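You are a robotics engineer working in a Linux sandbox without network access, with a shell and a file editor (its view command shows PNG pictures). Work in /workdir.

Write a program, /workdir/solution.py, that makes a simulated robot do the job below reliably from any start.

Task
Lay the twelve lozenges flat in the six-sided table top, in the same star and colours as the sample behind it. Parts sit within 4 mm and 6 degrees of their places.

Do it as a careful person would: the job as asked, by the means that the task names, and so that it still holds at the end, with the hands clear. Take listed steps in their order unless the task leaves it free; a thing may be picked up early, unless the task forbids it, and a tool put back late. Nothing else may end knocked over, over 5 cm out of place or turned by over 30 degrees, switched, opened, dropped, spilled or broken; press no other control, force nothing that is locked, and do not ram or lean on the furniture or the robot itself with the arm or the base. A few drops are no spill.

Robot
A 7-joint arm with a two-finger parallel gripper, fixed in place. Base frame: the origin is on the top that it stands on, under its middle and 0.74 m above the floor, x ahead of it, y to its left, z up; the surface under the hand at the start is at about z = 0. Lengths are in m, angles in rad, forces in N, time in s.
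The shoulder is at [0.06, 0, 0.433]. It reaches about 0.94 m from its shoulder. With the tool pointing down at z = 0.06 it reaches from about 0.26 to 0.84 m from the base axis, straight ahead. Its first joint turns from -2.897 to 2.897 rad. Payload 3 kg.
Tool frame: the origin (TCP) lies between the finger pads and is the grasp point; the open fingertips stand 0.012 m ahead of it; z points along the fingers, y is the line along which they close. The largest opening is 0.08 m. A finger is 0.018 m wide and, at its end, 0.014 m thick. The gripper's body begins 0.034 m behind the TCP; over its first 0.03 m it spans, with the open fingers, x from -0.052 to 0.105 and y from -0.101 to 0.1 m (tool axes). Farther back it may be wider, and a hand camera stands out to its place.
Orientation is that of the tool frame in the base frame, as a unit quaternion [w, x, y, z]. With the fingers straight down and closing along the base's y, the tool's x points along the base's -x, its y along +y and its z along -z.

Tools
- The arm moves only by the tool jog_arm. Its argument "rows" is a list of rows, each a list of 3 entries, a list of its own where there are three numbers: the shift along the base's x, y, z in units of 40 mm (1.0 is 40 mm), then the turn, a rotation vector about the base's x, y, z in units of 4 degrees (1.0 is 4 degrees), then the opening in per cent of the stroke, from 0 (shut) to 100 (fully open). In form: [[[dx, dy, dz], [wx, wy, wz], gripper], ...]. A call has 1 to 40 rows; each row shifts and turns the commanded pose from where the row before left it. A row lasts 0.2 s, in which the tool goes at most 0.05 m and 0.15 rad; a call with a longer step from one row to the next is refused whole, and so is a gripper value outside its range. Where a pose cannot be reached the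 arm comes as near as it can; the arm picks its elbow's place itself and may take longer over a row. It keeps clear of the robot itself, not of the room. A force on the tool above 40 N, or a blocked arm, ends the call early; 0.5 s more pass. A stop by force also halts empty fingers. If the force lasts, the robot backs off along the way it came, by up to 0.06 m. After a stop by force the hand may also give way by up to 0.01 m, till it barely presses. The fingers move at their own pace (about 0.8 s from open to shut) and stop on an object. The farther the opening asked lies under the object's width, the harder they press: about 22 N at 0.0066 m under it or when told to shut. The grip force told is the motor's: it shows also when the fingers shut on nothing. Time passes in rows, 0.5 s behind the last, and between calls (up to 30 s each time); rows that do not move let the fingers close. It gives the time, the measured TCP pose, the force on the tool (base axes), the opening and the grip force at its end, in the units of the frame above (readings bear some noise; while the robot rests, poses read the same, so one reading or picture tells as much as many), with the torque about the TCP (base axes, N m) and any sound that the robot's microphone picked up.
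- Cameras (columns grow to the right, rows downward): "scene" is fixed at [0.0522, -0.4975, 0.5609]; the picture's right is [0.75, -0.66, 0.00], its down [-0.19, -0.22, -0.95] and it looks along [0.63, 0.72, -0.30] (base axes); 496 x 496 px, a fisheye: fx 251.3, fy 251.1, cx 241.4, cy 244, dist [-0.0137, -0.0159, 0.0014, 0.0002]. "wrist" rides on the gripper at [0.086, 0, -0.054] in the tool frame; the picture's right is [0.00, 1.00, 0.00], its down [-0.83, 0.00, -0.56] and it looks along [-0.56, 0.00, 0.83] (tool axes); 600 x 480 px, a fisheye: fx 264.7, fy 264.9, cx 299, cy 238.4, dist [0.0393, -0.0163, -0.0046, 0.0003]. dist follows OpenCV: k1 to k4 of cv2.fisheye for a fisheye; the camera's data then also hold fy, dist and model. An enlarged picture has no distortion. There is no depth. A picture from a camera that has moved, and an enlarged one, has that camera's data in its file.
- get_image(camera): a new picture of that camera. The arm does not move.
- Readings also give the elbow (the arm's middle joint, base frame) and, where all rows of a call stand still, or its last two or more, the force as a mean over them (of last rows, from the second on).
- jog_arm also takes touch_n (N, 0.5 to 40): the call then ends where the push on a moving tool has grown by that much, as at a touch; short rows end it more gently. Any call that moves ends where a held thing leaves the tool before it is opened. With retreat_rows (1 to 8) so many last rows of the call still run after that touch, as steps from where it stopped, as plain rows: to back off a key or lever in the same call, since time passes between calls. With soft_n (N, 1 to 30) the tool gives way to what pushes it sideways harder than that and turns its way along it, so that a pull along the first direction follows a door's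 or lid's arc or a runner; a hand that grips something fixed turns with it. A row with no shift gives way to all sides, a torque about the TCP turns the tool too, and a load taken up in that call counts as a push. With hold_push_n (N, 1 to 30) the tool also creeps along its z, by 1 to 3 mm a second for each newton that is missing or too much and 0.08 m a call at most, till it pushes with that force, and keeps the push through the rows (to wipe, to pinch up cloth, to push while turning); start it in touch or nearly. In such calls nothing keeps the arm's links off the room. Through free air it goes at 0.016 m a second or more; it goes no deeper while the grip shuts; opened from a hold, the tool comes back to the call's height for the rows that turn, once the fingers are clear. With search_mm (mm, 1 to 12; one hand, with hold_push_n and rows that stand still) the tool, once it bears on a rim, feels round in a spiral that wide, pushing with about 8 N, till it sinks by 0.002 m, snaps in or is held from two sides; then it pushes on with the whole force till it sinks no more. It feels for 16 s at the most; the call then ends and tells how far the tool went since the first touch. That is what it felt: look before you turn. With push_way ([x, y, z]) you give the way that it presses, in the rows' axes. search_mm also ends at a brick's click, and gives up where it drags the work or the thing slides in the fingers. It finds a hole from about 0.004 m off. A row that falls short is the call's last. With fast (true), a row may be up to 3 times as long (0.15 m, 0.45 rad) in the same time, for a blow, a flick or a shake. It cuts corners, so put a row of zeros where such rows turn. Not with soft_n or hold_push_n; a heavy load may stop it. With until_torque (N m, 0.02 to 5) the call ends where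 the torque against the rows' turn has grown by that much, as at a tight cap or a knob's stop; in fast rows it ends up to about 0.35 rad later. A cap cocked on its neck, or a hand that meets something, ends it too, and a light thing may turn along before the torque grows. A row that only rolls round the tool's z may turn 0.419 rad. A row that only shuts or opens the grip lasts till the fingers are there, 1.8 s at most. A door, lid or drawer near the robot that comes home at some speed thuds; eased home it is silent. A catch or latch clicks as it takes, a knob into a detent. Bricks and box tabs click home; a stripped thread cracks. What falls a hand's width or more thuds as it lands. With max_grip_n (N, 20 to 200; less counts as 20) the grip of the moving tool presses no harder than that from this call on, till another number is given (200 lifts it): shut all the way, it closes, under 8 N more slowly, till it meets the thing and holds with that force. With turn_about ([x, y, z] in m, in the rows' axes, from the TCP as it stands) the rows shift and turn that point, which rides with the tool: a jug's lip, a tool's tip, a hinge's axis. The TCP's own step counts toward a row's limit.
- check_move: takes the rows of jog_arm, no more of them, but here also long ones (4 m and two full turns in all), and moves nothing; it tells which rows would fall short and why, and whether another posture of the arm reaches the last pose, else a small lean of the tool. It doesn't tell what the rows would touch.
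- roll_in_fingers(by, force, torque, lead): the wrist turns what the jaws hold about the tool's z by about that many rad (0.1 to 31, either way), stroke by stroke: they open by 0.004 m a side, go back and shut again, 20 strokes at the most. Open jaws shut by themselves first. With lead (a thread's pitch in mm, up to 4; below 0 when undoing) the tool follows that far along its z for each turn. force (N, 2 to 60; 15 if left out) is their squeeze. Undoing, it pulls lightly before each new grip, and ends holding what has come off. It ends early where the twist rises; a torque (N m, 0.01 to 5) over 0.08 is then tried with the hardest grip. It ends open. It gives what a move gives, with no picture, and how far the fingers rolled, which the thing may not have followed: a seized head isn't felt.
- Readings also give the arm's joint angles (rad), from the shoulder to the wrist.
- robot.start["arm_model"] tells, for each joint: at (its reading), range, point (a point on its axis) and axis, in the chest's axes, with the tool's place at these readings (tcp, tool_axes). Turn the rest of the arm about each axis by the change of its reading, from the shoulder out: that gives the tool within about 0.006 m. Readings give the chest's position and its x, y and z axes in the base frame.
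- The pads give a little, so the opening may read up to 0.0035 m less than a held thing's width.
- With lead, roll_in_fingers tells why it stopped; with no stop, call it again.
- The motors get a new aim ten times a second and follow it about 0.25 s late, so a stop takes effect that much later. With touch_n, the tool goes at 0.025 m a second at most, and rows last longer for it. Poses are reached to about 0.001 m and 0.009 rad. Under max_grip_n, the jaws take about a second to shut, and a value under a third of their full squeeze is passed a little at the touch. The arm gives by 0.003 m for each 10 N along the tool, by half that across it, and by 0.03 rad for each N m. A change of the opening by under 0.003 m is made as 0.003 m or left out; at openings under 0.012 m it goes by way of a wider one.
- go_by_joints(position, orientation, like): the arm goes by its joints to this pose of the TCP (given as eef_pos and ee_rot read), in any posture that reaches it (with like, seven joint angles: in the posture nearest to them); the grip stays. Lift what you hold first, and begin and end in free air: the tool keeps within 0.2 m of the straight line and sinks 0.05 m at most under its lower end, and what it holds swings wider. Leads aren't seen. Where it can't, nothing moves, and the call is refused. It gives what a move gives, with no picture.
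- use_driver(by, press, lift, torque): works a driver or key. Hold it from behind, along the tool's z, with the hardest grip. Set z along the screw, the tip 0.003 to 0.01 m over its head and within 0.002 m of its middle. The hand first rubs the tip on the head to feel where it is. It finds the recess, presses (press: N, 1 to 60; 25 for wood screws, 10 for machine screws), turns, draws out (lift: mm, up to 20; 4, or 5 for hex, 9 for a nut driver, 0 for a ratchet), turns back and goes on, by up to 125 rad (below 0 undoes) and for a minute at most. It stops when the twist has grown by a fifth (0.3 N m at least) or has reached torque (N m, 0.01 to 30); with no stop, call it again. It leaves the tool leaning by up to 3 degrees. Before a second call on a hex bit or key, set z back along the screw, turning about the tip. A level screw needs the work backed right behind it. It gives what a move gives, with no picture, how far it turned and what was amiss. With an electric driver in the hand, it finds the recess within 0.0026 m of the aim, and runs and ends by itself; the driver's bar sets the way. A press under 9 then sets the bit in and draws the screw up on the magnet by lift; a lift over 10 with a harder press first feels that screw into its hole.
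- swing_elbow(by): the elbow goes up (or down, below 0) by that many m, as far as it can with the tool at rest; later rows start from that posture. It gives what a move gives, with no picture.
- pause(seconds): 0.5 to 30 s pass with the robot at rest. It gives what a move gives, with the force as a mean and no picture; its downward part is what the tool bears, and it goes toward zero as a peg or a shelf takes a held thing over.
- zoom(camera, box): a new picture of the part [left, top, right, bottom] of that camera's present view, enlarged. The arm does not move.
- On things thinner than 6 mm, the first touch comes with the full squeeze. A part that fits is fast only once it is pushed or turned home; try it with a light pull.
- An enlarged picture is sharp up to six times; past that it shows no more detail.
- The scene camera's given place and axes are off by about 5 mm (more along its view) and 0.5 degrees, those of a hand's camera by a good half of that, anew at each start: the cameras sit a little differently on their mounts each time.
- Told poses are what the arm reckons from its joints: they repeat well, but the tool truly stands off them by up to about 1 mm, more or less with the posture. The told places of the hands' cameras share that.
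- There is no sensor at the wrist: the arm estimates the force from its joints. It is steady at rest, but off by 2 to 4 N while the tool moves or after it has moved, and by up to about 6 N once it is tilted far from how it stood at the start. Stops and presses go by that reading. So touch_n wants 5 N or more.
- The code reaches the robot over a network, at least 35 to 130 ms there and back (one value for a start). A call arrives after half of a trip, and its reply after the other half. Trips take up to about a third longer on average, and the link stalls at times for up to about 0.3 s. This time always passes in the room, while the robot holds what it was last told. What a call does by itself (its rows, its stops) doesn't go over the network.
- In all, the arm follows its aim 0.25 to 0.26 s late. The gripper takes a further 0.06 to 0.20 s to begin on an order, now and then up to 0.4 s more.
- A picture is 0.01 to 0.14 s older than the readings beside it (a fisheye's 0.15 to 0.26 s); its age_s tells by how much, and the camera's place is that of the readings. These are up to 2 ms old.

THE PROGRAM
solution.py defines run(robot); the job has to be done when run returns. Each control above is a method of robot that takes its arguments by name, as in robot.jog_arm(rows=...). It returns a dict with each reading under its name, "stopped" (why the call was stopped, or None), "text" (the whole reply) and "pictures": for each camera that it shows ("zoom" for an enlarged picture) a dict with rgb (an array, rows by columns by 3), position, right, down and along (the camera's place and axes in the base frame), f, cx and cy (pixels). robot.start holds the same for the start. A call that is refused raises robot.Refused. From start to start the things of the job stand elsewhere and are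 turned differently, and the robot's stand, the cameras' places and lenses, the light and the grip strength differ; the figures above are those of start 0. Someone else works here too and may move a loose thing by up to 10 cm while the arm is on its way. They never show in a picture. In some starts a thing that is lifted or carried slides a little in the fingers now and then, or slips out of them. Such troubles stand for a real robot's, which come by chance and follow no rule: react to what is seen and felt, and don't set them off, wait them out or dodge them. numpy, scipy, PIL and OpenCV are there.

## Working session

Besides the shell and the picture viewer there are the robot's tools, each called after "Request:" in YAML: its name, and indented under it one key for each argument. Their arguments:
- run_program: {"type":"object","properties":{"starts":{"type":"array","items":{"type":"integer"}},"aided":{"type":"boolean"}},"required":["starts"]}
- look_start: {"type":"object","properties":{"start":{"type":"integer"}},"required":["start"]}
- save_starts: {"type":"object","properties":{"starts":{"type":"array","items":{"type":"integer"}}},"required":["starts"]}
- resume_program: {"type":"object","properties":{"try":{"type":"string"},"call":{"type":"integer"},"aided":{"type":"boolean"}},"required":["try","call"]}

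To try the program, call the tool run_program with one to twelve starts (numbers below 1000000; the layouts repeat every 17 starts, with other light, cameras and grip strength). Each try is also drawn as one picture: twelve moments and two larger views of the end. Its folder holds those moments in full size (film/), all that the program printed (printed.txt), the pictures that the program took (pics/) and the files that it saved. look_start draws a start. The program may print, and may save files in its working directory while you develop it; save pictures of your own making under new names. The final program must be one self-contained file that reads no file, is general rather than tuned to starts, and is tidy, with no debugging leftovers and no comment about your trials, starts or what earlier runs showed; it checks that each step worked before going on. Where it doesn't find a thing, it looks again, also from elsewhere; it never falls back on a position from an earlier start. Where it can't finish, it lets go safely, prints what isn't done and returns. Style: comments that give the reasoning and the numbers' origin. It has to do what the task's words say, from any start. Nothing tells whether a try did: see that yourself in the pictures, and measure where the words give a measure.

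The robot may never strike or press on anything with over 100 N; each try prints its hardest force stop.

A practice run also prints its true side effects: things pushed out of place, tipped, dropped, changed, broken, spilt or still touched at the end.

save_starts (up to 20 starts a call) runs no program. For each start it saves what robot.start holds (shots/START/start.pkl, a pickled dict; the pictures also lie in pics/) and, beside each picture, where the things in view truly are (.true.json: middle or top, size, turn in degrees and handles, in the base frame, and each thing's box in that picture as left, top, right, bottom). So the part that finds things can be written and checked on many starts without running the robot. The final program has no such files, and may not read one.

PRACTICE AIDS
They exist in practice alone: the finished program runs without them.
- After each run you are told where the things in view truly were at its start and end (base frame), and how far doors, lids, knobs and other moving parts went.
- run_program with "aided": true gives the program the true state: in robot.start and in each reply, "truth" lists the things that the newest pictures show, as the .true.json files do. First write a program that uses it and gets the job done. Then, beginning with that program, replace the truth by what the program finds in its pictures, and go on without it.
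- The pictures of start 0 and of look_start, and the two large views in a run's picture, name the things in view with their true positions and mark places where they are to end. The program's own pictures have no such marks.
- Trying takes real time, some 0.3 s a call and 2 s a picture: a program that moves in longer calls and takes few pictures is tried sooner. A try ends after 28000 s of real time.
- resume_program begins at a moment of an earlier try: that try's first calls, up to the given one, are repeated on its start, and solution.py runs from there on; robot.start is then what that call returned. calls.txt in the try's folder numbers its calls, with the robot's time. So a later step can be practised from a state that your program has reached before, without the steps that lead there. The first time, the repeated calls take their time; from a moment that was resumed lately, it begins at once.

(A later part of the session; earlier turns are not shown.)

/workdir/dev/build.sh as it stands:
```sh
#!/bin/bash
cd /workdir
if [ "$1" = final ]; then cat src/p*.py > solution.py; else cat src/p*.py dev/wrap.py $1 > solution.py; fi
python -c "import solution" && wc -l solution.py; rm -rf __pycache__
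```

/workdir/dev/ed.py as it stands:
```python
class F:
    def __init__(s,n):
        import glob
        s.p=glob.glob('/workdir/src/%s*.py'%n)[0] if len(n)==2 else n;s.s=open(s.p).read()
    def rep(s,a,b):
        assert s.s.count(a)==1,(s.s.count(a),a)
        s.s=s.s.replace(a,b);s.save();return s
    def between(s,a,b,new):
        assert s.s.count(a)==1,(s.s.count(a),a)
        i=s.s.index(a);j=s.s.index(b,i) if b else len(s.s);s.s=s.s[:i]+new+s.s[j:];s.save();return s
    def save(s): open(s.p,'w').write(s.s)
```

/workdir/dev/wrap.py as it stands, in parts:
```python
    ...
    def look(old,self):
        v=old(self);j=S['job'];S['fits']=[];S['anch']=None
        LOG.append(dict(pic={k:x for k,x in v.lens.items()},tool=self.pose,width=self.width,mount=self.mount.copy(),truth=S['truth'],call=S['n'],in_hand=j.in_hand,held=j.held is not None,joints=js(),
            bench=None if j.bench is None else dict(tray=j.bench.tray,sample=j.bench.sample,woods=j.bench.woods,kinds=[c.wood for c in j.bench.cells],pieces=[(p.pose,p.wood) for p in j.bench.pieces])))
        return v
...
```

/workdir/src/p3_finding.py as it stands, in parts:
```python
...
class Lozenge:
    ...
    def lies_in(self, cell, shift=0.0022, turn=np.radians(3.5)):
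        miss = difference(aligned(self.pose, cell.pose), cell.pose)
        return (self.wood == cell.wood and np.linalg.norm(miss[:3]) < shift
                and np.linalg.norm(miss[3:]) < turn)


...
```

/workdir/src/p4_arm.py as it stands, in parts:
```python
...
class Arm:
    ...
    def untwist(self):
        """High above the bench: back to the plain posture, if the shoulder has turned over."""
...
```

Request:
resume_program:
  try: "013_start0"
  call: 409
  aided: true

```text
start 0: the program ran to its end; ended at 981 s after 302 calls; force stops 0; side effects: none; picture: runs/016_start0/film.png
truly, at the start (base frame, m): maple lozenge middle [0.389, 0.224, 0.009], turned -82.0 degrees; maple lozenge middle [0.248, -0.247, 0.009], turned -69.0 degrees; maple lozenge middle [0.806, 0.12, 0.009], turned -172.0 degrees; maple lozenge middle [0.034, -0.282, 0.009], turned -166.0 degrees; maple lozenge middle [0.678, 0.04, 0.009], turned -147.0 degrees; maple lozenge middle [0.143, -0.352, 0.009], turned 64.0 degrees; walnut lozenge middle [0.525, 0.148, 0.009], turned -47.0 degrees; cherry lozenge middle [0.467, -0.346, 0.009], turned -155.0 degrees; walnut lozenge middle [0.178, -0.157, 0.009], turned -141.0 degrees; cherry lozenge middle [0.706, 0.215, 0.009], turned -44.0 degrees; walnut lozenge middle [0.248, -0.445, 0.009], turned -143.0 degrees; cherry lozenge middle [0.544, 0.297, 0.009], turned -178.0 degrees; table top middle [0.428, -0.074, 0.01], turned -135.0 degrees; sample middle [0.703, -0.224, 0.144], turned -122.0 degrees
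truly, at the end (base frame, m): maple lozenge middle [0.452, -0.164, 0.017], turned -165.0 degrees; maple lozenge middle [0.493, -0.007, 0.017], turned -45.0 degrees; maple lozenge middle [0.403, 0.017, 0.017], turned -165.0 degrees; maple lozenge middle [0.518, -0.098, 0.017], turned -105.0 degrees; maple lozenge middle [0.337, -0.05, 0.017], turned -105.0 degrees; maple lozenge middle [0.362, -0.14, 0.017], turned 135.0 degrees; walnut lozenge middle [0.39, -0.037, 0.017], turned -45.0 degrees; cherry lozenge middle [0.375, -0.089, 0.017], turned -165.0 degrees; walnut lozenge middle [0.479, -0.061, 0.017], turned -165.0 degrees; cherry lozenge middle [0.465, -0.113, 0.017], turned -45.0 degrees; walnut lozenge middle [0.414, -0.126, 0.017], turned -105.0 degrees; cherry lozenge middle [0.441, -0.022, 0.017], turned 75.0 degrees; table top middle [0.427, -0.074, 0.01], turned -135.0 degrees; sample middle [0.703, -0.224, 0.144], turned -122.0 degrees
2
slide by 2.4 tilt 0 call 204
    recheck #66 [-0.8, -0.9, 0.0] yaw 1.9 sup [[1.0, 1.0]] T-est [-0.7, 0.0, 0.3] yaw -0.6 tilt 0 anchor [-0.2, -0.7, -0.9, 1.1, -2.8, -0.0] j [0.56, 0.04, 2.52]
     [call 212] stop: row 6: the force on the tool changed by as much a [0.4812, -0.0586, 0.0373] [-0.9, 0.0, 0.2] 0.0 [-0.22, 0.67, -0.0, 2.47, -0.43, -0.0, -0.08]
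      pressed: wanted [-3.2, -1.0] went [-1.6, -1.7, 0.1] force [0.7, 0.2, 9.3]
    recheck #67 [-0.6, -1.3, -0.0] yaw -0.3 sup [[1.0, 1.0]] T-est [0.4, 0.4, 0.5] yaw 0.3 tilt 0 anchor [-0.4, -0.4, -1.2, 1.4, -1.1, 0.3] j [0.58, 0.04, 2.52]
survey 4 pics 68-80 call 249 t=889 pieces 12 [6, 3, 3] kinds 000000212121 open 1 minsup 0.85 tray [427.0, -73.9] -44.83 mount [-0.0, 3.7, 2.1, 7.1, -1.0, -6.5] real 56
   odd piece wood 2 [441.3, -19.3, 25.1] yaw 75.1 tilt 0.0 sup 0.85 T-est [-0.3, -2.7, 0.4] yaw -0.1 tilt 0
   cells 0:0.4/-0.1 1:0.3/-0.1 2:0.2/0.2 3:0.1/0.2 4:0.3/-0.1 5:0.5/0.1 6:1.9/-0.0 7:1.4/-0.5 8:2.4/-0.0 9:1.0/0.4 10:1.7/-0.4 11:1.4/-0.2
slide by 2.4 tilt 0 call 249
     swing [0.26, 0.24, -0.43, 2.57, 0.19, 0.61, -0.14] [0.26, 0.24, -0.43, 2.57, 0.19, 0.61, -0.14]
    recheck #81 [0.0, -1.7, 0.0] yaw -0.3 sup [[1.0, 1.0]] T-est [-0.4, -1.1, 0.4] yaw 0.1 tilt 0 anchor [-0.1, 0.3, 0.6, 1.1, -0.3, 0.8] j [0.54, 0.02, 2.63]
     [call 258] stop: row 5: the force on the tool changed by as much a [0.4418, -0.0207, 0.0372] [0.6, -1.4, 0.6] 0.0 [-0.02, 0.66, 0.09, 2.57, 0.59, -0.1, -0.27]
      pressed: wanted [-1.7, -2.3] went [-1.0, -2.1, 0.1] force [0.7, 1.9, 7.4]
    recheck #82 [0.6, 0.5, 0.0] yaw -0.3 sup [[1.0, 1.0]] T-est [-0.5, -1.0, 0.5] yaw 0.1 tilt 0 anchor [-0.2, -0.1, 0.7, 2.3, 0.3, 1.1] j [0.54, 0.04, 2.63]
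     swing [0.36, 0.26, -0.37, 2.69, 0.23, 0.47, -0.17] [0.36, 0.26, -0.37, 2.69, 0.23, 0.47, -0.17]
     [call 281] stop: H [-0.1601, 0.3801, 0.3795] [0.0, -1.0, -0.2] 0.08 [2.7, -0.15, -0.58, 2.31, -0.08, 1.2, 0.06]
survey 5 pics 83-94 call 295 t=961 pieces 12 [6, 3, 3] kinds 000000212121 open 0 minsup 0.92 tray [426.4, -73.2] -44.75 mount [0.0, 3.1, 3.4, 5.0, -2.0, -6.4] real 49
   cells 0:0.4/-0.1 1:0.3/-0.1 2:0.4/0.3 3:0.3/0.1 4:0.3/-0.0 5:0.3/0.0 6:1.2/-0.1 7:1.6/-0.4 8:0.7/1.0 9:1.1/0.3 10:1.6/-0.5 11:1.5/-0.1
     swing [1.57, -0.5, -1.93, 2.66, -0.8, 0.73, 0.56] [2.15, -0.18, -2.41, 2.71, -0.25, 0.55, 0.18]
     UNTWIST [2.19, 0.57, -2.44, 2.53, 0.4, 1.11, -0.33] [-0.19, -0.44, -0.01, 2.55, 0.0, 1.03, -0.0]
All twelve lozenges lie in their places.
end t=981 calls 301 pics 95
```

```bash
cd /workdir && cut -c1-200 runs/016_start0/printed.txt | head -70
```

```text
     swing [0.62, 0.32, -0.65, 2.68, 0.45, 0.5, -0.32] [0.39, 0.27, -0.46, 2.69, 0.29, 0.48, -0.21]
survey 0 pics 0-10 call 29 t=537 pieces 12 [6, 3, 3] kinds 000000212121 open 1 minsup 0.81 tray [426.6, -74.0] -44.91 mount [-0.2, 2.9, 1.2, 3.5, -0.0, -4.5] real 56
   odd piece wood 1 [479.2, -65.9, 39.4] yaw 15.0 tilt 37.0 sup 0.97 T-est [0.2, -0.0, -0.7] yaw 0.0 tilt 37
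   cells 0:0.4/-0.0 1:0.6/-0.1 2:0.3/0.0 3:0.2/0.1 4:0.4/-0.1 5:0.4/0.1 6:1.8/0.0 8:1.3/-0.7 9:1.0/0.5 10:1.6/-0.4 11:1.0/-0.4
slide by 6.0 tilt 37 call 29
    recheck #11 [-0.0, 0.0, -0.3] yaw -0.1 sup [[1.0, 1.0]] T-est [0.2, 0.0, -0.4] yaw 0.2 tilt 37 anchor [-0.3, 0.5, -0.1, -2.1, -2.1, 1.2] j [0.43, -0.04, 2.6]
     [call 37] stop: row 15: the force on the tool changed by as much  [0.4777, -0.0584, 0.0521] [-0.3, -1.8, -0.3] 0.0 [-0.1, 0.62, -0.0, 2.52, 0.15, 0.01, -0.52]
      pressed: wanted [-1.8, 9.8] went [-0.9, 9.5, -14.7] force [2.4, -1.2, 8.2]
    recheck #12 [0.9, -0.7, 0.1] yaw 0.5 sup [[0.6, 0.9]] T-est [0.2, 0.6, 0.4] yaw 0.5 tilt 0 anchor [-0.1, 0.4, -0.1, 0.2, -1.1, -1.4] j [0.56, -0.01, 2.55]
survey 0 pics 13-23 call 70 t=610 pieces 12 [6, 3, 3] kinds 000000212121 open 1 minsup 0.86 tray [426.9, -73.8] -44.94 mount [0.3, 4.3, 0.9, 7.6, -2.0, -3.7] real 32
   odd piece wood 2 [441.4, -19.1, 25.1] yaw 75.3 tilt 0.0 sup 0.90 T-est [-0.4, -1.9, 0.4] yaw -0.3 tilt 0
   cells 0:0.3/-0.1 1:0.3/0.0 2:0.3/0.4 3:0.2/0.2 4:0.3/-0.1 5:0.3/-0.0 6:1.9/-0.2 7:1.9/0.3 8:2.5/0.3 9:1.0/0.5 10:1.8/-0.2 11:1.5/-0.2
slide by 2.5 tilt 0 call 70
    recheck #24 [-0.2, -1.4, 0.0] yaw -0.6 sup [[1.0, 1.0]] T-est [-0.2, -0.4, 0.4] yaw 0.3 tilt 0 anchor [0.0, -0.4, -0.7, 0.6, 1.1, -0.3] j [0.52, -0.0, 2.66]
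     [call 78] stop: row 6: the force on the tool changed by as much a [0.4414, -0.0201, 0.0373] [0.7, -0.4, 0.5] 0.0 [-0.05, 0.65, 0.0, 2.61, 0.02, -0.12, 0.19]
      pressed: wanted [-1.2, -2.4] went [-0.8, -0.8, 0.2] force [-0.1, 0.2, 8.4]
    recheck #25 [0.5, 0.9, 0.0] yaw -0.3 sup [[1.0, 1.0]] T-est [-0.3, -0.4, 0.5] yaw 0.3 tilt 0 anchor [0.1, -0.3, -0.7, 2.4, 0.8, 0.4] j [0.54, -0.0, 2.66]
survey 1 pics 26-36 call 111 t=669 pieces 12 [6, 3, 3] kinds 000000212121 open 1 minsup 0.86 tray [427.0, -74.0] -44.88 mount [-0.0, 4.4, 1.9, 9.6, -2.0, -5.1] real 41
   odd piece wood 2 [441.4, -19.3, 25.1] yaw 75.3 tilt 0.0 sup 0.92 T-est [-0.4, -1.7, 0.4] yaw -0.3 tilt 0
   cells 0:0.3/-0.0 1:0.3/0.0 2:0.3/0.4 3:0.2/0.2 4:0.3/-0.1 5:0.4/-0.1 6:1.9/-0.3 7:1.6/0.6 8:2.4/0.2 9:1.0/0.5 10:1.7/-0.3 11:1.3/-0.3
slide by 2.4 tilt 0 call 111
    recheck #37 [-0.1, -1.4, 0.0] yaw -0.5 sup [[1.0, 1.0]] T-est [-0.3, -0.3, 0.4] yaw 0.2 tilt 0 anchor [-0.3, -0.6, 0.2, 3.2, 0.9, -0.6] j [0.53, -0.02, 2.66]
     [call 119] stop: row 6: the force on the tool changed by as much a [0.4413, -0.0203, 0.0373] [0.4, -0.6, 0.3] 0.0 [-0.05, 0.65, -0.06, 2.6, -0.29, -0.12, 0.45]
      pressed: wanted [-0.6, -2.1] went [0.4, -1.0, 0.0] force [-0.7, -0.4, 8.6]
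    recheck #38 [0.5, 0.7, 0.0] yaw -0.3 sup [[1.0, 1.0]] T-est [-0.4, -1.1, 0.5] yaw 0.2 tilt 0 anchor [-0.2, -0.3, 0.5, 3.4, -0.2, 1.8] j [0.54, -0.04, 2.65]
     [call 141] stop: H [-0.1598, 0.3806, 0.3795] [0.9, -1.1, 0.0] 0.08 [2.71, -0.15, -0.61, 2.31, -0.08, 1.2, 0.08]
survey 2 pics 39-50 call 155 t=740 pieces 12 [6, 3, 3] kinds 000000212121 open 1 minsup 0.88 tray [427.0, -73.3] -44.63 mount [0.3, 3.2, 1.1, 6.0, -1.8, -8.5] real 53
   odd piece wood 2 [440.9, -18.7, 25.1] yaw 75.0 tilt 0.0 sup 0.88 T-est [0.1, -3.3, 0.4] yaw -0.0 tilt 0
   cells 0:0.4/-0.0 1:0.3/-0.1 2:0.4/0.4 3:0.3/0.1 4:0.3/-0.0 5:0.3/-0.1 6:1.0/-0.4 7:2.1/0.0 8:2.3/-0.4 9:1.0/0.4 10:1.7/-0.5 11:1.4/-0.2
slide by 2.3 tilt 0 call 155
     swing [1.68, -0.61, -2.0, 2.51, -0.83, 0.83, 0.38] [2.22, -0.29, -2.47, 2.56, -0.32, 0.63, 0.02]
    recheck #51 [0.3, -1.7, 0.0] yaw 0.1 sup [[1.0, 1.0]] T-est [-0.2, -1.7, 0.3] yaw -0.1 tilt 0 anchor [0.6, 0.9, 0.2, 0.2, -0.4, 1.1] j [-0.59, -2.85, 2.52]
     [call 164] stop: row 6: the force on the tool changed by as much a [0.4408, -0.0213, 0.037] [0.9, -0.1, 0.6] 0.0 [2.42, -0.74, -2.75, 2.43, -1.55, 0.26, 1.37]
      pressed: wanted [-1.7, -1.7] went [-0.1, -0.2, -0.1] force [1.2, 1.6, 9.3]
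    recheck #52 [0.7, 0.6, 0.0] yaw -0.3 sup [[1.0, 1.0]] T-est [-0.4, -1.6, 0.5] yaw -0.1 tilt 0 anchor [0.2, 0.3, 0.0, -0.0, 0.2, 0.0] j [-0.67, -2.61, 2.5]
     swing [1.89, -0.52, -2.14, 2.64, -0.86, 0.66, 0.61] [2.21, -0.35, -2.4, 2.67, -0.55, 0.52, 0.39]
     UNTWIST [2.27, 0.6, -2.39, 2.53, 0.44, 1.12, -0.36] [-0.05, -0.44, -0.01, 2.55, -0.0, 1.03, 0.0]
survey 3 pics 53-65 call 204 t=819 pieces 12 [6, 3, 3] kinds 000000212121 open 1 minsup 0.88 tray [427.0, -74.2] -45.01 mount [-0.5, 4.1, 0.4, 7.3, 0.6, -3.2] real 54
   odd piece wood 1 [481.5, -59.2, 25.2] yaw 14.7 tilt 0.0 sup 0.88 T-est [-1.5, -0.8, 0.3] yaw 1.3 tilt 0
   cells 0:0.3/0.0 1:0.4/0.1 2:0.2/0.2 3:0.2/0.3 4:0.3/-0.2 5:0.4/0.0 6:0.8/0.6 7:2.4/-0.3 8:1.4/0.6 9:1.0/0.5 10:1.7/-0.4 11:1.3/-0.2
slide by 2.4 tilt 0 call 204
    recheck #66 [-0.8, -0.9, 0.0] yaw 1.9 sup [[1.0, 1.0]] T-est [-0.7, 0.0, 0.3] yaw -0.6 tilt 0 anchor [-0.2, -0.7, -0.9, 1.1, -2.8, -0.0] j [0.56, 0.04, 2.52]
     [call 212] stop: row 6: the force on the tool changed by as much a [0.4812, -0.0586, 0.0373] [-0.9, 0.0, 0.2] 0.0 [-0.22, 0.67, -0.0, 2.47, -0.43, -0.0, -0.08]
      pressed: wanted [-3.2, -1.0] went [-1.6, -1.7, 0.1] force [0.7, 0.2, 9.3]
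    recheck #67 [-0.6, -1.3, -0.0] yaw -0.3 sup [[1.0, 1.0]] T-est [0.4, 0.4, 0.5] yaw 0.3 tilt 0 anchor [-0.4, -0.4, -1.2, 1.4, -1.1, 0.3] j [0.58, 0.04, 2.52]
survey 4 pics 68-80 call 249 t=889 pieces 12 [6, 3, 3] kinds 000000212121 open 1 minsup 0.85 tray [427.0, -73.9] -44.83 mount [-0.0, 3.7, 2.1, 7.1, -1.0, -6.5] real 56
   odd piece wood 2 [441.3, -19.3, 25.1] yaw 75.1 tilt 0.0 sup 0.85 T-est [-0.3, -2.7, 0.4] yaw -0.1 tilt 0
   cells 0:0.4/-0.1 1:0.3/-0.1 2:0.2/0.2 3:0.1/0.2 4:0.3/-0.1 5:0.5/0.1 6:1.9/-0.0 7:1.4/-0.5 8:2.4/-0.0 9:1.0/0.4 10:1.7/-0.4 11:1.4/-0.2
slide by 2.4 tilt 0 call 249
     swing [0.26, 0.24, -0.43, 2.57, 0.19, 0.61, -0.14] [0.26, 0.24, -0.43, 2.57, 0.19, 0.61, -0.14]
    recheck #81 [0.0, -1.7, 0.0] yaw -0.3 sup [[1.0, 1.0]] T-est [-0.4, -1.1, 0.4] yaw 0.1 tilt 0 anchor [-0.1, 0.3, 0.6, 1.1, -0.3, 0.8] j [0.54, 0.02, 2.63]
     [call 258] stop: row 5: the force on the tool changed by as much a [0.4418, -0.0207, 0.0372] [0.6, -1.4, 0.6] 0.0 [-0.02, 0.66, 0.09, 2.57, 0.59, -0.1, -0.27]
      pressed: wanted [-1.7, -2.3] went [-1.0, -2.1, 0.1] force [0.7, 1.9, 7.4]
    recheck #82 [0.6, 0.5, 0.0] yaw -0.3 sup [[1.0, 1.0]] T-est [-0.5, -1.0, 0.5] yaw 0.1 tilt 0 anchor [-0.2, -0.1, 0.7, 2.3, 0.3, 1.1] j [0.54, 0.04, 2.63]
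     swing [0.36, 0.26, -0.37, 2.69, 0.23, 0.47, -0.17] [0.36, 0.26, -0.37, 2.69, 0.23, 0.47, -0.17]
     [call 281] stop: H [-0.1601, 0.3801, 0.3795] [0.0, -1.0, -0.2] 0.08 [2.7, -0.15, -0.58, 2.31, -0.08, 1.2, 0.06]
survey 5 pics 83-94 call 295 t=961 pieces 12 [6, 3, 3] kinds 000000212121 open 0 minsup 0.92 tray [426.4, -73.2] -44.75 mount [0.0, 3.1, 3.4, 5.0, -2.0, -6.4] real 49
   cells 0:0.4/-0.1 1:0.3/-0.1 2:0.4/0.3 3:0.3/0.1 4:0.3/-0.0 5:0.3/0.0 6:1.2/-0.1 7:1.6/-0.4 8:0.7/1.0 9:1.1/0.3 10:1.6/-0.5 11:1.5/-0.1
     swing [1.57, -0.5, -1.93, 2.66, -0.8, 0.73, 0.56] [2.15, -0.18, -2.41, 2.71, -0.25, 0.55, 0.18]
     UNTWIST [2.19, 0.57, -2.44, 2.53, 0.4, 1.11, -0.33] [-0.19, -0.44, -0.01, 2.55, 0.0, 1.03, -0.0]
All twelve lozenges lie in their places.
end t=981 calls 301 pics 95
```

```bash
cd /workdir/dev && python - <<'EOF'
from ed import F
F('p3').rep('''    def lies_in(self, cell, shift=0.0022, turn=np.radians(3.5)):
''','''    def lies_in(self, cell, shift=0.003, turn=np.radians(4)):
        """The limits are those of the task, 4 mm and 6 degrees, less the error of measuring."""
''')
p=F('p5')
p.rep('''((0.36, 0.33, 0), (0.44, 0.38, 12), (0.35, 0.32, -10))[attempt % 3]
        sweep = 112 if attempt else 80
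''','''((0.36, 0.33, 0), (0.38, 0.39, 10), (0.35, 0.32, -8))[attempt % 3]
        sweep = 96 if attempt else 80
''')
p.rep('''        views.append(self.arm.look())
        reading =''','''        views.append(self.arm.look())
        self.arm.untwist()
        reading =''')
EOF
cd ..; echo "INJECT=0.7; MOST=7; FROM=12; SEED=1" > /tmp/v/inj.py; dev/build.sh /tmp/v/inj.py; grep -E "take|lay" runs/014_start2/printed.txt | cut -c1-110 | sed -n 8,16p;  grep -E "take|lay" runs/014_start14/printed.txt | cut -c1-110 | sed -n 8,16p
```

```text
1516 solution.py
  lay cell 5 off 0.0 room 2.8 call 105
take wood 0 r 0.234 az -48 roll -27 lean 5 tips [0.0, 0.0, -9.1] call 119 t=139 checks 26
  lay cell 1 off 0.0 room 2.6 call 127
take wood 0 r 0.796 az 56 roll -25 lean -11 tips [-8.7, 5.0, -11.1] call 142 t=165 checks 32
  lay cell 1 off 285.1 room 8.5 call 150
take wood 0 r 0.643 az 72 roll 18 lean -0 tips [0.0, 0.0, -10.0] call 160 t=187 checks 36
  lay cell 0 off 0.0 room 1.9 call 168
take wood 2 r 0.556 az 83 roll -8 lean -0 tips [0.0, 0.0, -10.0] call 181 t=209 checks 40
  lay cell 10 off 0.0 room 3.0 call 189
  lay cell 4 off 0.0 room 2.7 call 148
take wood 0 r 0.487 az 75 roll 27 lean -0 tips [0.0, 0.0, -10.0] call 161 t=180 checks 57
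  lay cell 0 off 0.0 room 2.4 call 169
take wood 0 r 0.309 az 95 roll 32 lean 10 tips [0.0, 0.0, -8.1] call 191 t=203 checks 70
  lay cell 5 off 0.0 room 1.8 call 199
take wood 1 r 0.313 az -13 roll -56 lean 3 tips [0.0, 0.0, -9.1] call 234 t=237 checks 88
  lay cell 9 off 0.0 room 3.2 call 243
take wood 2 r 0.397 az 115 roll -30 lean -0 tips [0.0, 0.0, -10.0] call 261 t=266 checks 97
  lay cell 8 off 0.0 room 1.0 call 270
```

Request:
resume_program:
  try: "014_start2"
  call: 177
  aided: true

```text
start 2: the program ran to its end; ended at 1174 s after 647 calls; force stops 0; side effects: none; picture: runs/017_start2/film.png
truly, at the start (base frame, m): maple lozenge middle [0.143, 0.381, 0.009], turned -74.0 degrees; maple lozenge middle [0.35, 0.0, 0.009], turned -25.0 degrees; maple lozenge middle [0.519, 0.663, 0.009], turned -119.0 degrees; maple lozenge middle [0.218, -0.172, 0.009], turned -105.0 degrees; maple lozenge middle [0.457, 0.512, 0.009], turned -105.0 degrees; maple lozenge middle [0.346, -0.108, 0.009], turned -1.0 degrees; walnut lozenge middle [0.316, 0.508, 0.009], turned -25.0 degrees; cherry lozenge middle [0.455, -0.012, 0.009], turned -93.0 degrees; walnut lozenge middle [0.204, -0.001, 0.009], turned -115.0 degrees; cherry lozenge middle [0.387, 0.672, 0.009], turned 4.0 degrees; walnut lozenge middle [0.557, -0.032, 0.009], turned -99.0 degrees; cherry lozenge middle [0.129, 0.55, 0.009], turned -135.0 degrees; table top middle [0.355, 0.25, 0.01], turned -90.0 degrees; sample middle [0.633, 0.342, 0.144], turned -96.0 degrees
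truly, at the end (base frame, m): maple lozenge middle [0.274, 0.203, 0.017], turned -60.0 degrees; maple lozenge middle [0.355, 0.157, 0.017], turned 0.0 degrees; maple lozenge middle [0.435, 0.297, 0.017], turned -60.0 degrees; maple lozenge middle [0.354, 0.343, 0.017], turned 1.0 degrees; maple lozenge middle [0.274, 0.297, 0.017], turned -120.0 degrees; maple lozenge middle [0.436, 0.203, 0.017], turned 60.0 degrees; walnut lozenge middle [0.3, 0.25, 0.017], turned -180.0 degrees; cherry lozenge middle [0.327, 0.296, 0.017], turned -60.0 degrees; walnut lozenge middle [0.381, 0.296, 0.017], turned -119.0 degrees; cherry lozenge middle [0.409, 0.251, 0.017], turned 1.0 degrees; walnut lozenge middle [0.382, 0.204, 0.017], turned -60.0 degrees; cherry lozenge middle [0.328, 0.202, 0.017], turned 60.0 degrees; table top middle [0.355, 0.25, 0.01], turned -90.0 degrees; sample middle [0.633, 0.342, 0.144], turned -96.0 degrees
]
    held #150 w 52.2 change [0.6, -0.1, -0.5] [0.0, 0.4, -0.0] sup [[1.0, 1.0]] tilt 0.4 T-est [-0.1, 0.0, -0.5] yaw -0.1 tilt 0 anchor [-0.1, 0.4, 0.4, -2.8, -0.2, -0.2]
      release miss [-0.2, 0.9, 0.3, 8.0, 3.1, 0.1] z 39.0
    recheck #151 [0.0, 1.0, 0.0] yaw -0.2 sup [[1.0, 1.0]] T-est [-1.0, -0.1, 0.5] yaw 0.2 tilt 0 anchor [-0.2, 0.5, 0.3, -3.0, -0.8, 1.0] j [0.57, 0.01, 2.52]
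take wood 1 r 0.151 az 1 roll 34 lean 30 tips [0.0, 0.0, -7.7] call 576 t=1076 checks 130
    recheck #152 [-0.3, -0.1, 0.0] yaw -0.2 sup [[1.0, 1.0]] T-est [-0.6, 0.6, 0.6] yaw 0.6 tilt 0  j [0.46, -0.18, 2.86]
    held #153 w 52.4 change [0.1, -0.7, -1.2] [0.1, 1.5, -0.1] sup [[1.0, 1.0]] tilt 1.5 T-est [-0.1, 0.2, -0.4] yaw 0.6 tilt 0 
  lay cell 2 off 146.1 room 8.5 call 584
    held #154 w 52.4 change [-0.2, -0.1, 0.3] [0.1, -0.2, -0.1] sup [[1.0, 1.0]] tilt 0.3 T-est [-0.7, -0.2, 0.3] yaw 0.7 tilt 2 
      release miss [0.3, 0.6, 0.8, -3.3, -0.6, -2.9] z 19.3
    recheck #155 [-0.4, -0.4, -0.0] yaw -0.2 sup [[1.0, 1.0]] T-est [-0.7, 0.3, 0.5] yaw 0.2 tilt 0  j [0.73, 0.11, 2.02]
take wood 1 r 0.446 az 72 roll 18 lean 0 tips [0.0, 0.0, -10.0] call 594 t=1100 checks 134
    recheck #156 [0.0, -0.1, -0.0] yaw 0.3 sup [[1.0, 1.0]] T-est [-0.7, 0.4, 0.5] yaw -0.1 tilt 0  j [0.59, 0.08, 2.46]
    held #157 w 52.2 change [-0.9, -0.5, -0.1] [-0.0, 0.9, 0.2] sup [[1.0, 1.0]] tilt 1.1 T-est [-0.5, -0.3, -0.4] yaw 0.0 tilt 0 
  lay cell 7 off 0.0 room 0.7 call 602
    held #158 w 52.2 change [-0.1, -0.1, 0.1] [-0.0, 0.0, 0.1] sup [[1.0, 1.0]] tilt 0.4 T-est [-1.0, -0.3, -0.8] yaw 0.0 tilt 1 anchor [-0.1, 0.6, 0.4, -3.5, -1.7, -0.2]
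    held #159 w 52.2 change [0.1, 0.0, -0.1] [-0.1, 0.2, 0.1] sup [[1.0, 1.0]] tilt 0.1 T-est [-1.1, -1.0, 0.0] yaw 0.2 tilt 1 anchor [0.0, 0.7, 0.1, -3.0, 0.2, -0.6]
      release miss [-0.1, -0.0, 0.2, 2.9, 6.1, 6.4] z 39.4
    recheck #160 [0.7, 1.4, 0.1] yaw 1.3 sup [[1.0, 1.0]] T-est [-1.5, -2.4, 0.4] yaw -0.3 tilt 0 anchor [-0.5, 0.2, 0.2, -2.5, 0.1, -1.8] j [0.57, 0.01, 2.51]
survey 0 pics 161-171 call 642 t=1161 pieces 12 [6, 3, 3] kinds 000000212121 open 0 minsup 0.92 tray [354.5, 249.9] -0.03 mount [-0.2, -3.6, -2.9, -1.3, -2.6, -3.9] real 48
   cells 0:0.6/0.4 1:0.7/0.4 2:0.1/0.2 3:0.4/0.1 4:0.9/-0.1 5:0.2/0.0 6:1.0/0.6 7:1.7/-0.1 8:1.1/0.2 9:2.3/0.1 10:1.6/-0.1 11:1.3/-0.2
     swing [0.3, 0.14, 0.38, 2.71, -0.11, 0.54, 0.07] [0.3, 0.14, 0.37, 2.71, -0.11, 0.54, 0.07]
All twelve lozenges lie in their places.
end t=1174 calls 646 pics 172
```

```bash
cd /workdir && cat > dev/brief.sh <<'EOF'
#!/bin/bash
for d in "$@"; do echo "== $d"; grep -E "Looking|survey|slide|odd|FAILED|left the|UNTWIST|OUT OF|INJECT|pressed|Not done|All twelve|Error|stop: [^r]" /workdir/runs/$d/printed.txt | sed -e 's/kinds [0-9]* //' -e 's/ tray \[.*//' -e 's/the commande//' | cut -c1-135; done
EOF
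chmod +x dev/brief.sh; dev/brief.sh 017_start2
```

```text
== 017_start2
survey 0 pics 0-10 call 29 t=250 pieces 12 [6, 3, 3] open 6 minsup 0.92
INJECTED SLIP 4 rows before the end
Looking again: the move was cut short.
survey 0 pics 13-23 call 73 t=317 pieces 12 [6, 3, 3] open 6 minsup 0.92
   odd piece wood 2 [366.6, 263.9, 25.0] yaw 109.8 tilt 0.0 sup 1.00 T-est [-0.6, 0.1, 0.5] yaw 0.2 tilt 180
INJECTED SLIP 4 rows before the end
Looking again: the move was cut short.
survey 1 pics 30-40 call 136 t=402 pieces 12 [6, 3, 3] open 6 minsup 0.92
   odd piece wood 2 [377.6, 272.2, 25.0] yaw 128.6 tilt 0.0 sup 1.00 T-est [-0.6, -0.2, 0.5] yaw 0.4 tilt 0
INJECTED SLIP 4 rows before the end
Looking again: the move was cut short.
survey 0 pics 52-62 call 221 t=512 pieces 12 [6, 3, 3] open 5 minsup 0.92
   odd piece wood 1 [279.4, 317.0, 42.1] yaw -13.5 tilt 0.3 sup 1.00 T-est [0.5, 0.0, 0.4] yaw -0.5 tilt 0
INJECTED SLIP 4 rows before the end
Looking again: the move was cut short.
survey 1 pics 69-79 call 284 t=619 pieces 12 [6, 3, 3] open 5 minsup 0.92
   odd piece wood 1 [298.1, 262.4, 35.5] yaw 3.4 tilt 26.6 sup 0.93 T-est [0.0, 0.4, 0.1] yaw -0.4 tilt 29
INJECTED SLIP 4 rows before the end
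Looking again: the move was cut short.
survey 2 pics 86-97 call 349 t=733 pieces 12 [6, 3, 3] open 5 minsup 0.92
   odd piece wood 1 [275.4, 294.0, 42.1] yaw 169.8 tilt 0.6 sup 1.00 T-est [0.5, 0.0, 0.4] yaw 0.2 tilt 0
INJECTED SLIP 3 rows before the end
Looking again: the move was cut short.
survey 3 pics 104-115 call 414 t=841 pieces 12 [6, 3, 3] open 5 minsup 0.90
   odd piece wood 1 [298.9, 252.6, 33.5] yaw 8.0 tilt 20.8 sup 0.99 T-est [-0.4, -0.2, 0.4] yaw -0.0 tilt 21
slide by 2.7 tilt 21 call 414
      pressed: wanted [3.0, -2.3] went [4.5, -2.7, -16.5] force [1.9, -0.3, 7.4]
slide by 6.5 tilt 0 call 427
      pressed: wanted [-7.3, -2.6] went [-6.8, -1.8, 0.1] force [2.4, 2.3, 9.8]
INJECTED SLIP 4 rows before the end
Looking again: the move was cut short.
survey 0 pics 122-132 call 483 t=957 pieces 12 [6, 3, 3] open 4 minsup 0.92
   odd piece wood 1 [435.4, 121.6, 32.8] yaw 114.9 tilt 19.7 sup 1.00 T-est [-0.9, 1.0, 0.2] yaw 0.1 tilt 20
survey 0 pics 161-171 call 642 t=1161 pieces 12 [6, 3, 3] open 0 minsup 0.92
All twelve lozenges lie in their places.
```

```bash
cd /workdir; echo "INJECT=0.55; MOST=5; FROM=5; SEED=2" > /tmp/v/inj.py; dev/build.sh /tmp/v/inj.py
```

```text
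1516 solution.py
```

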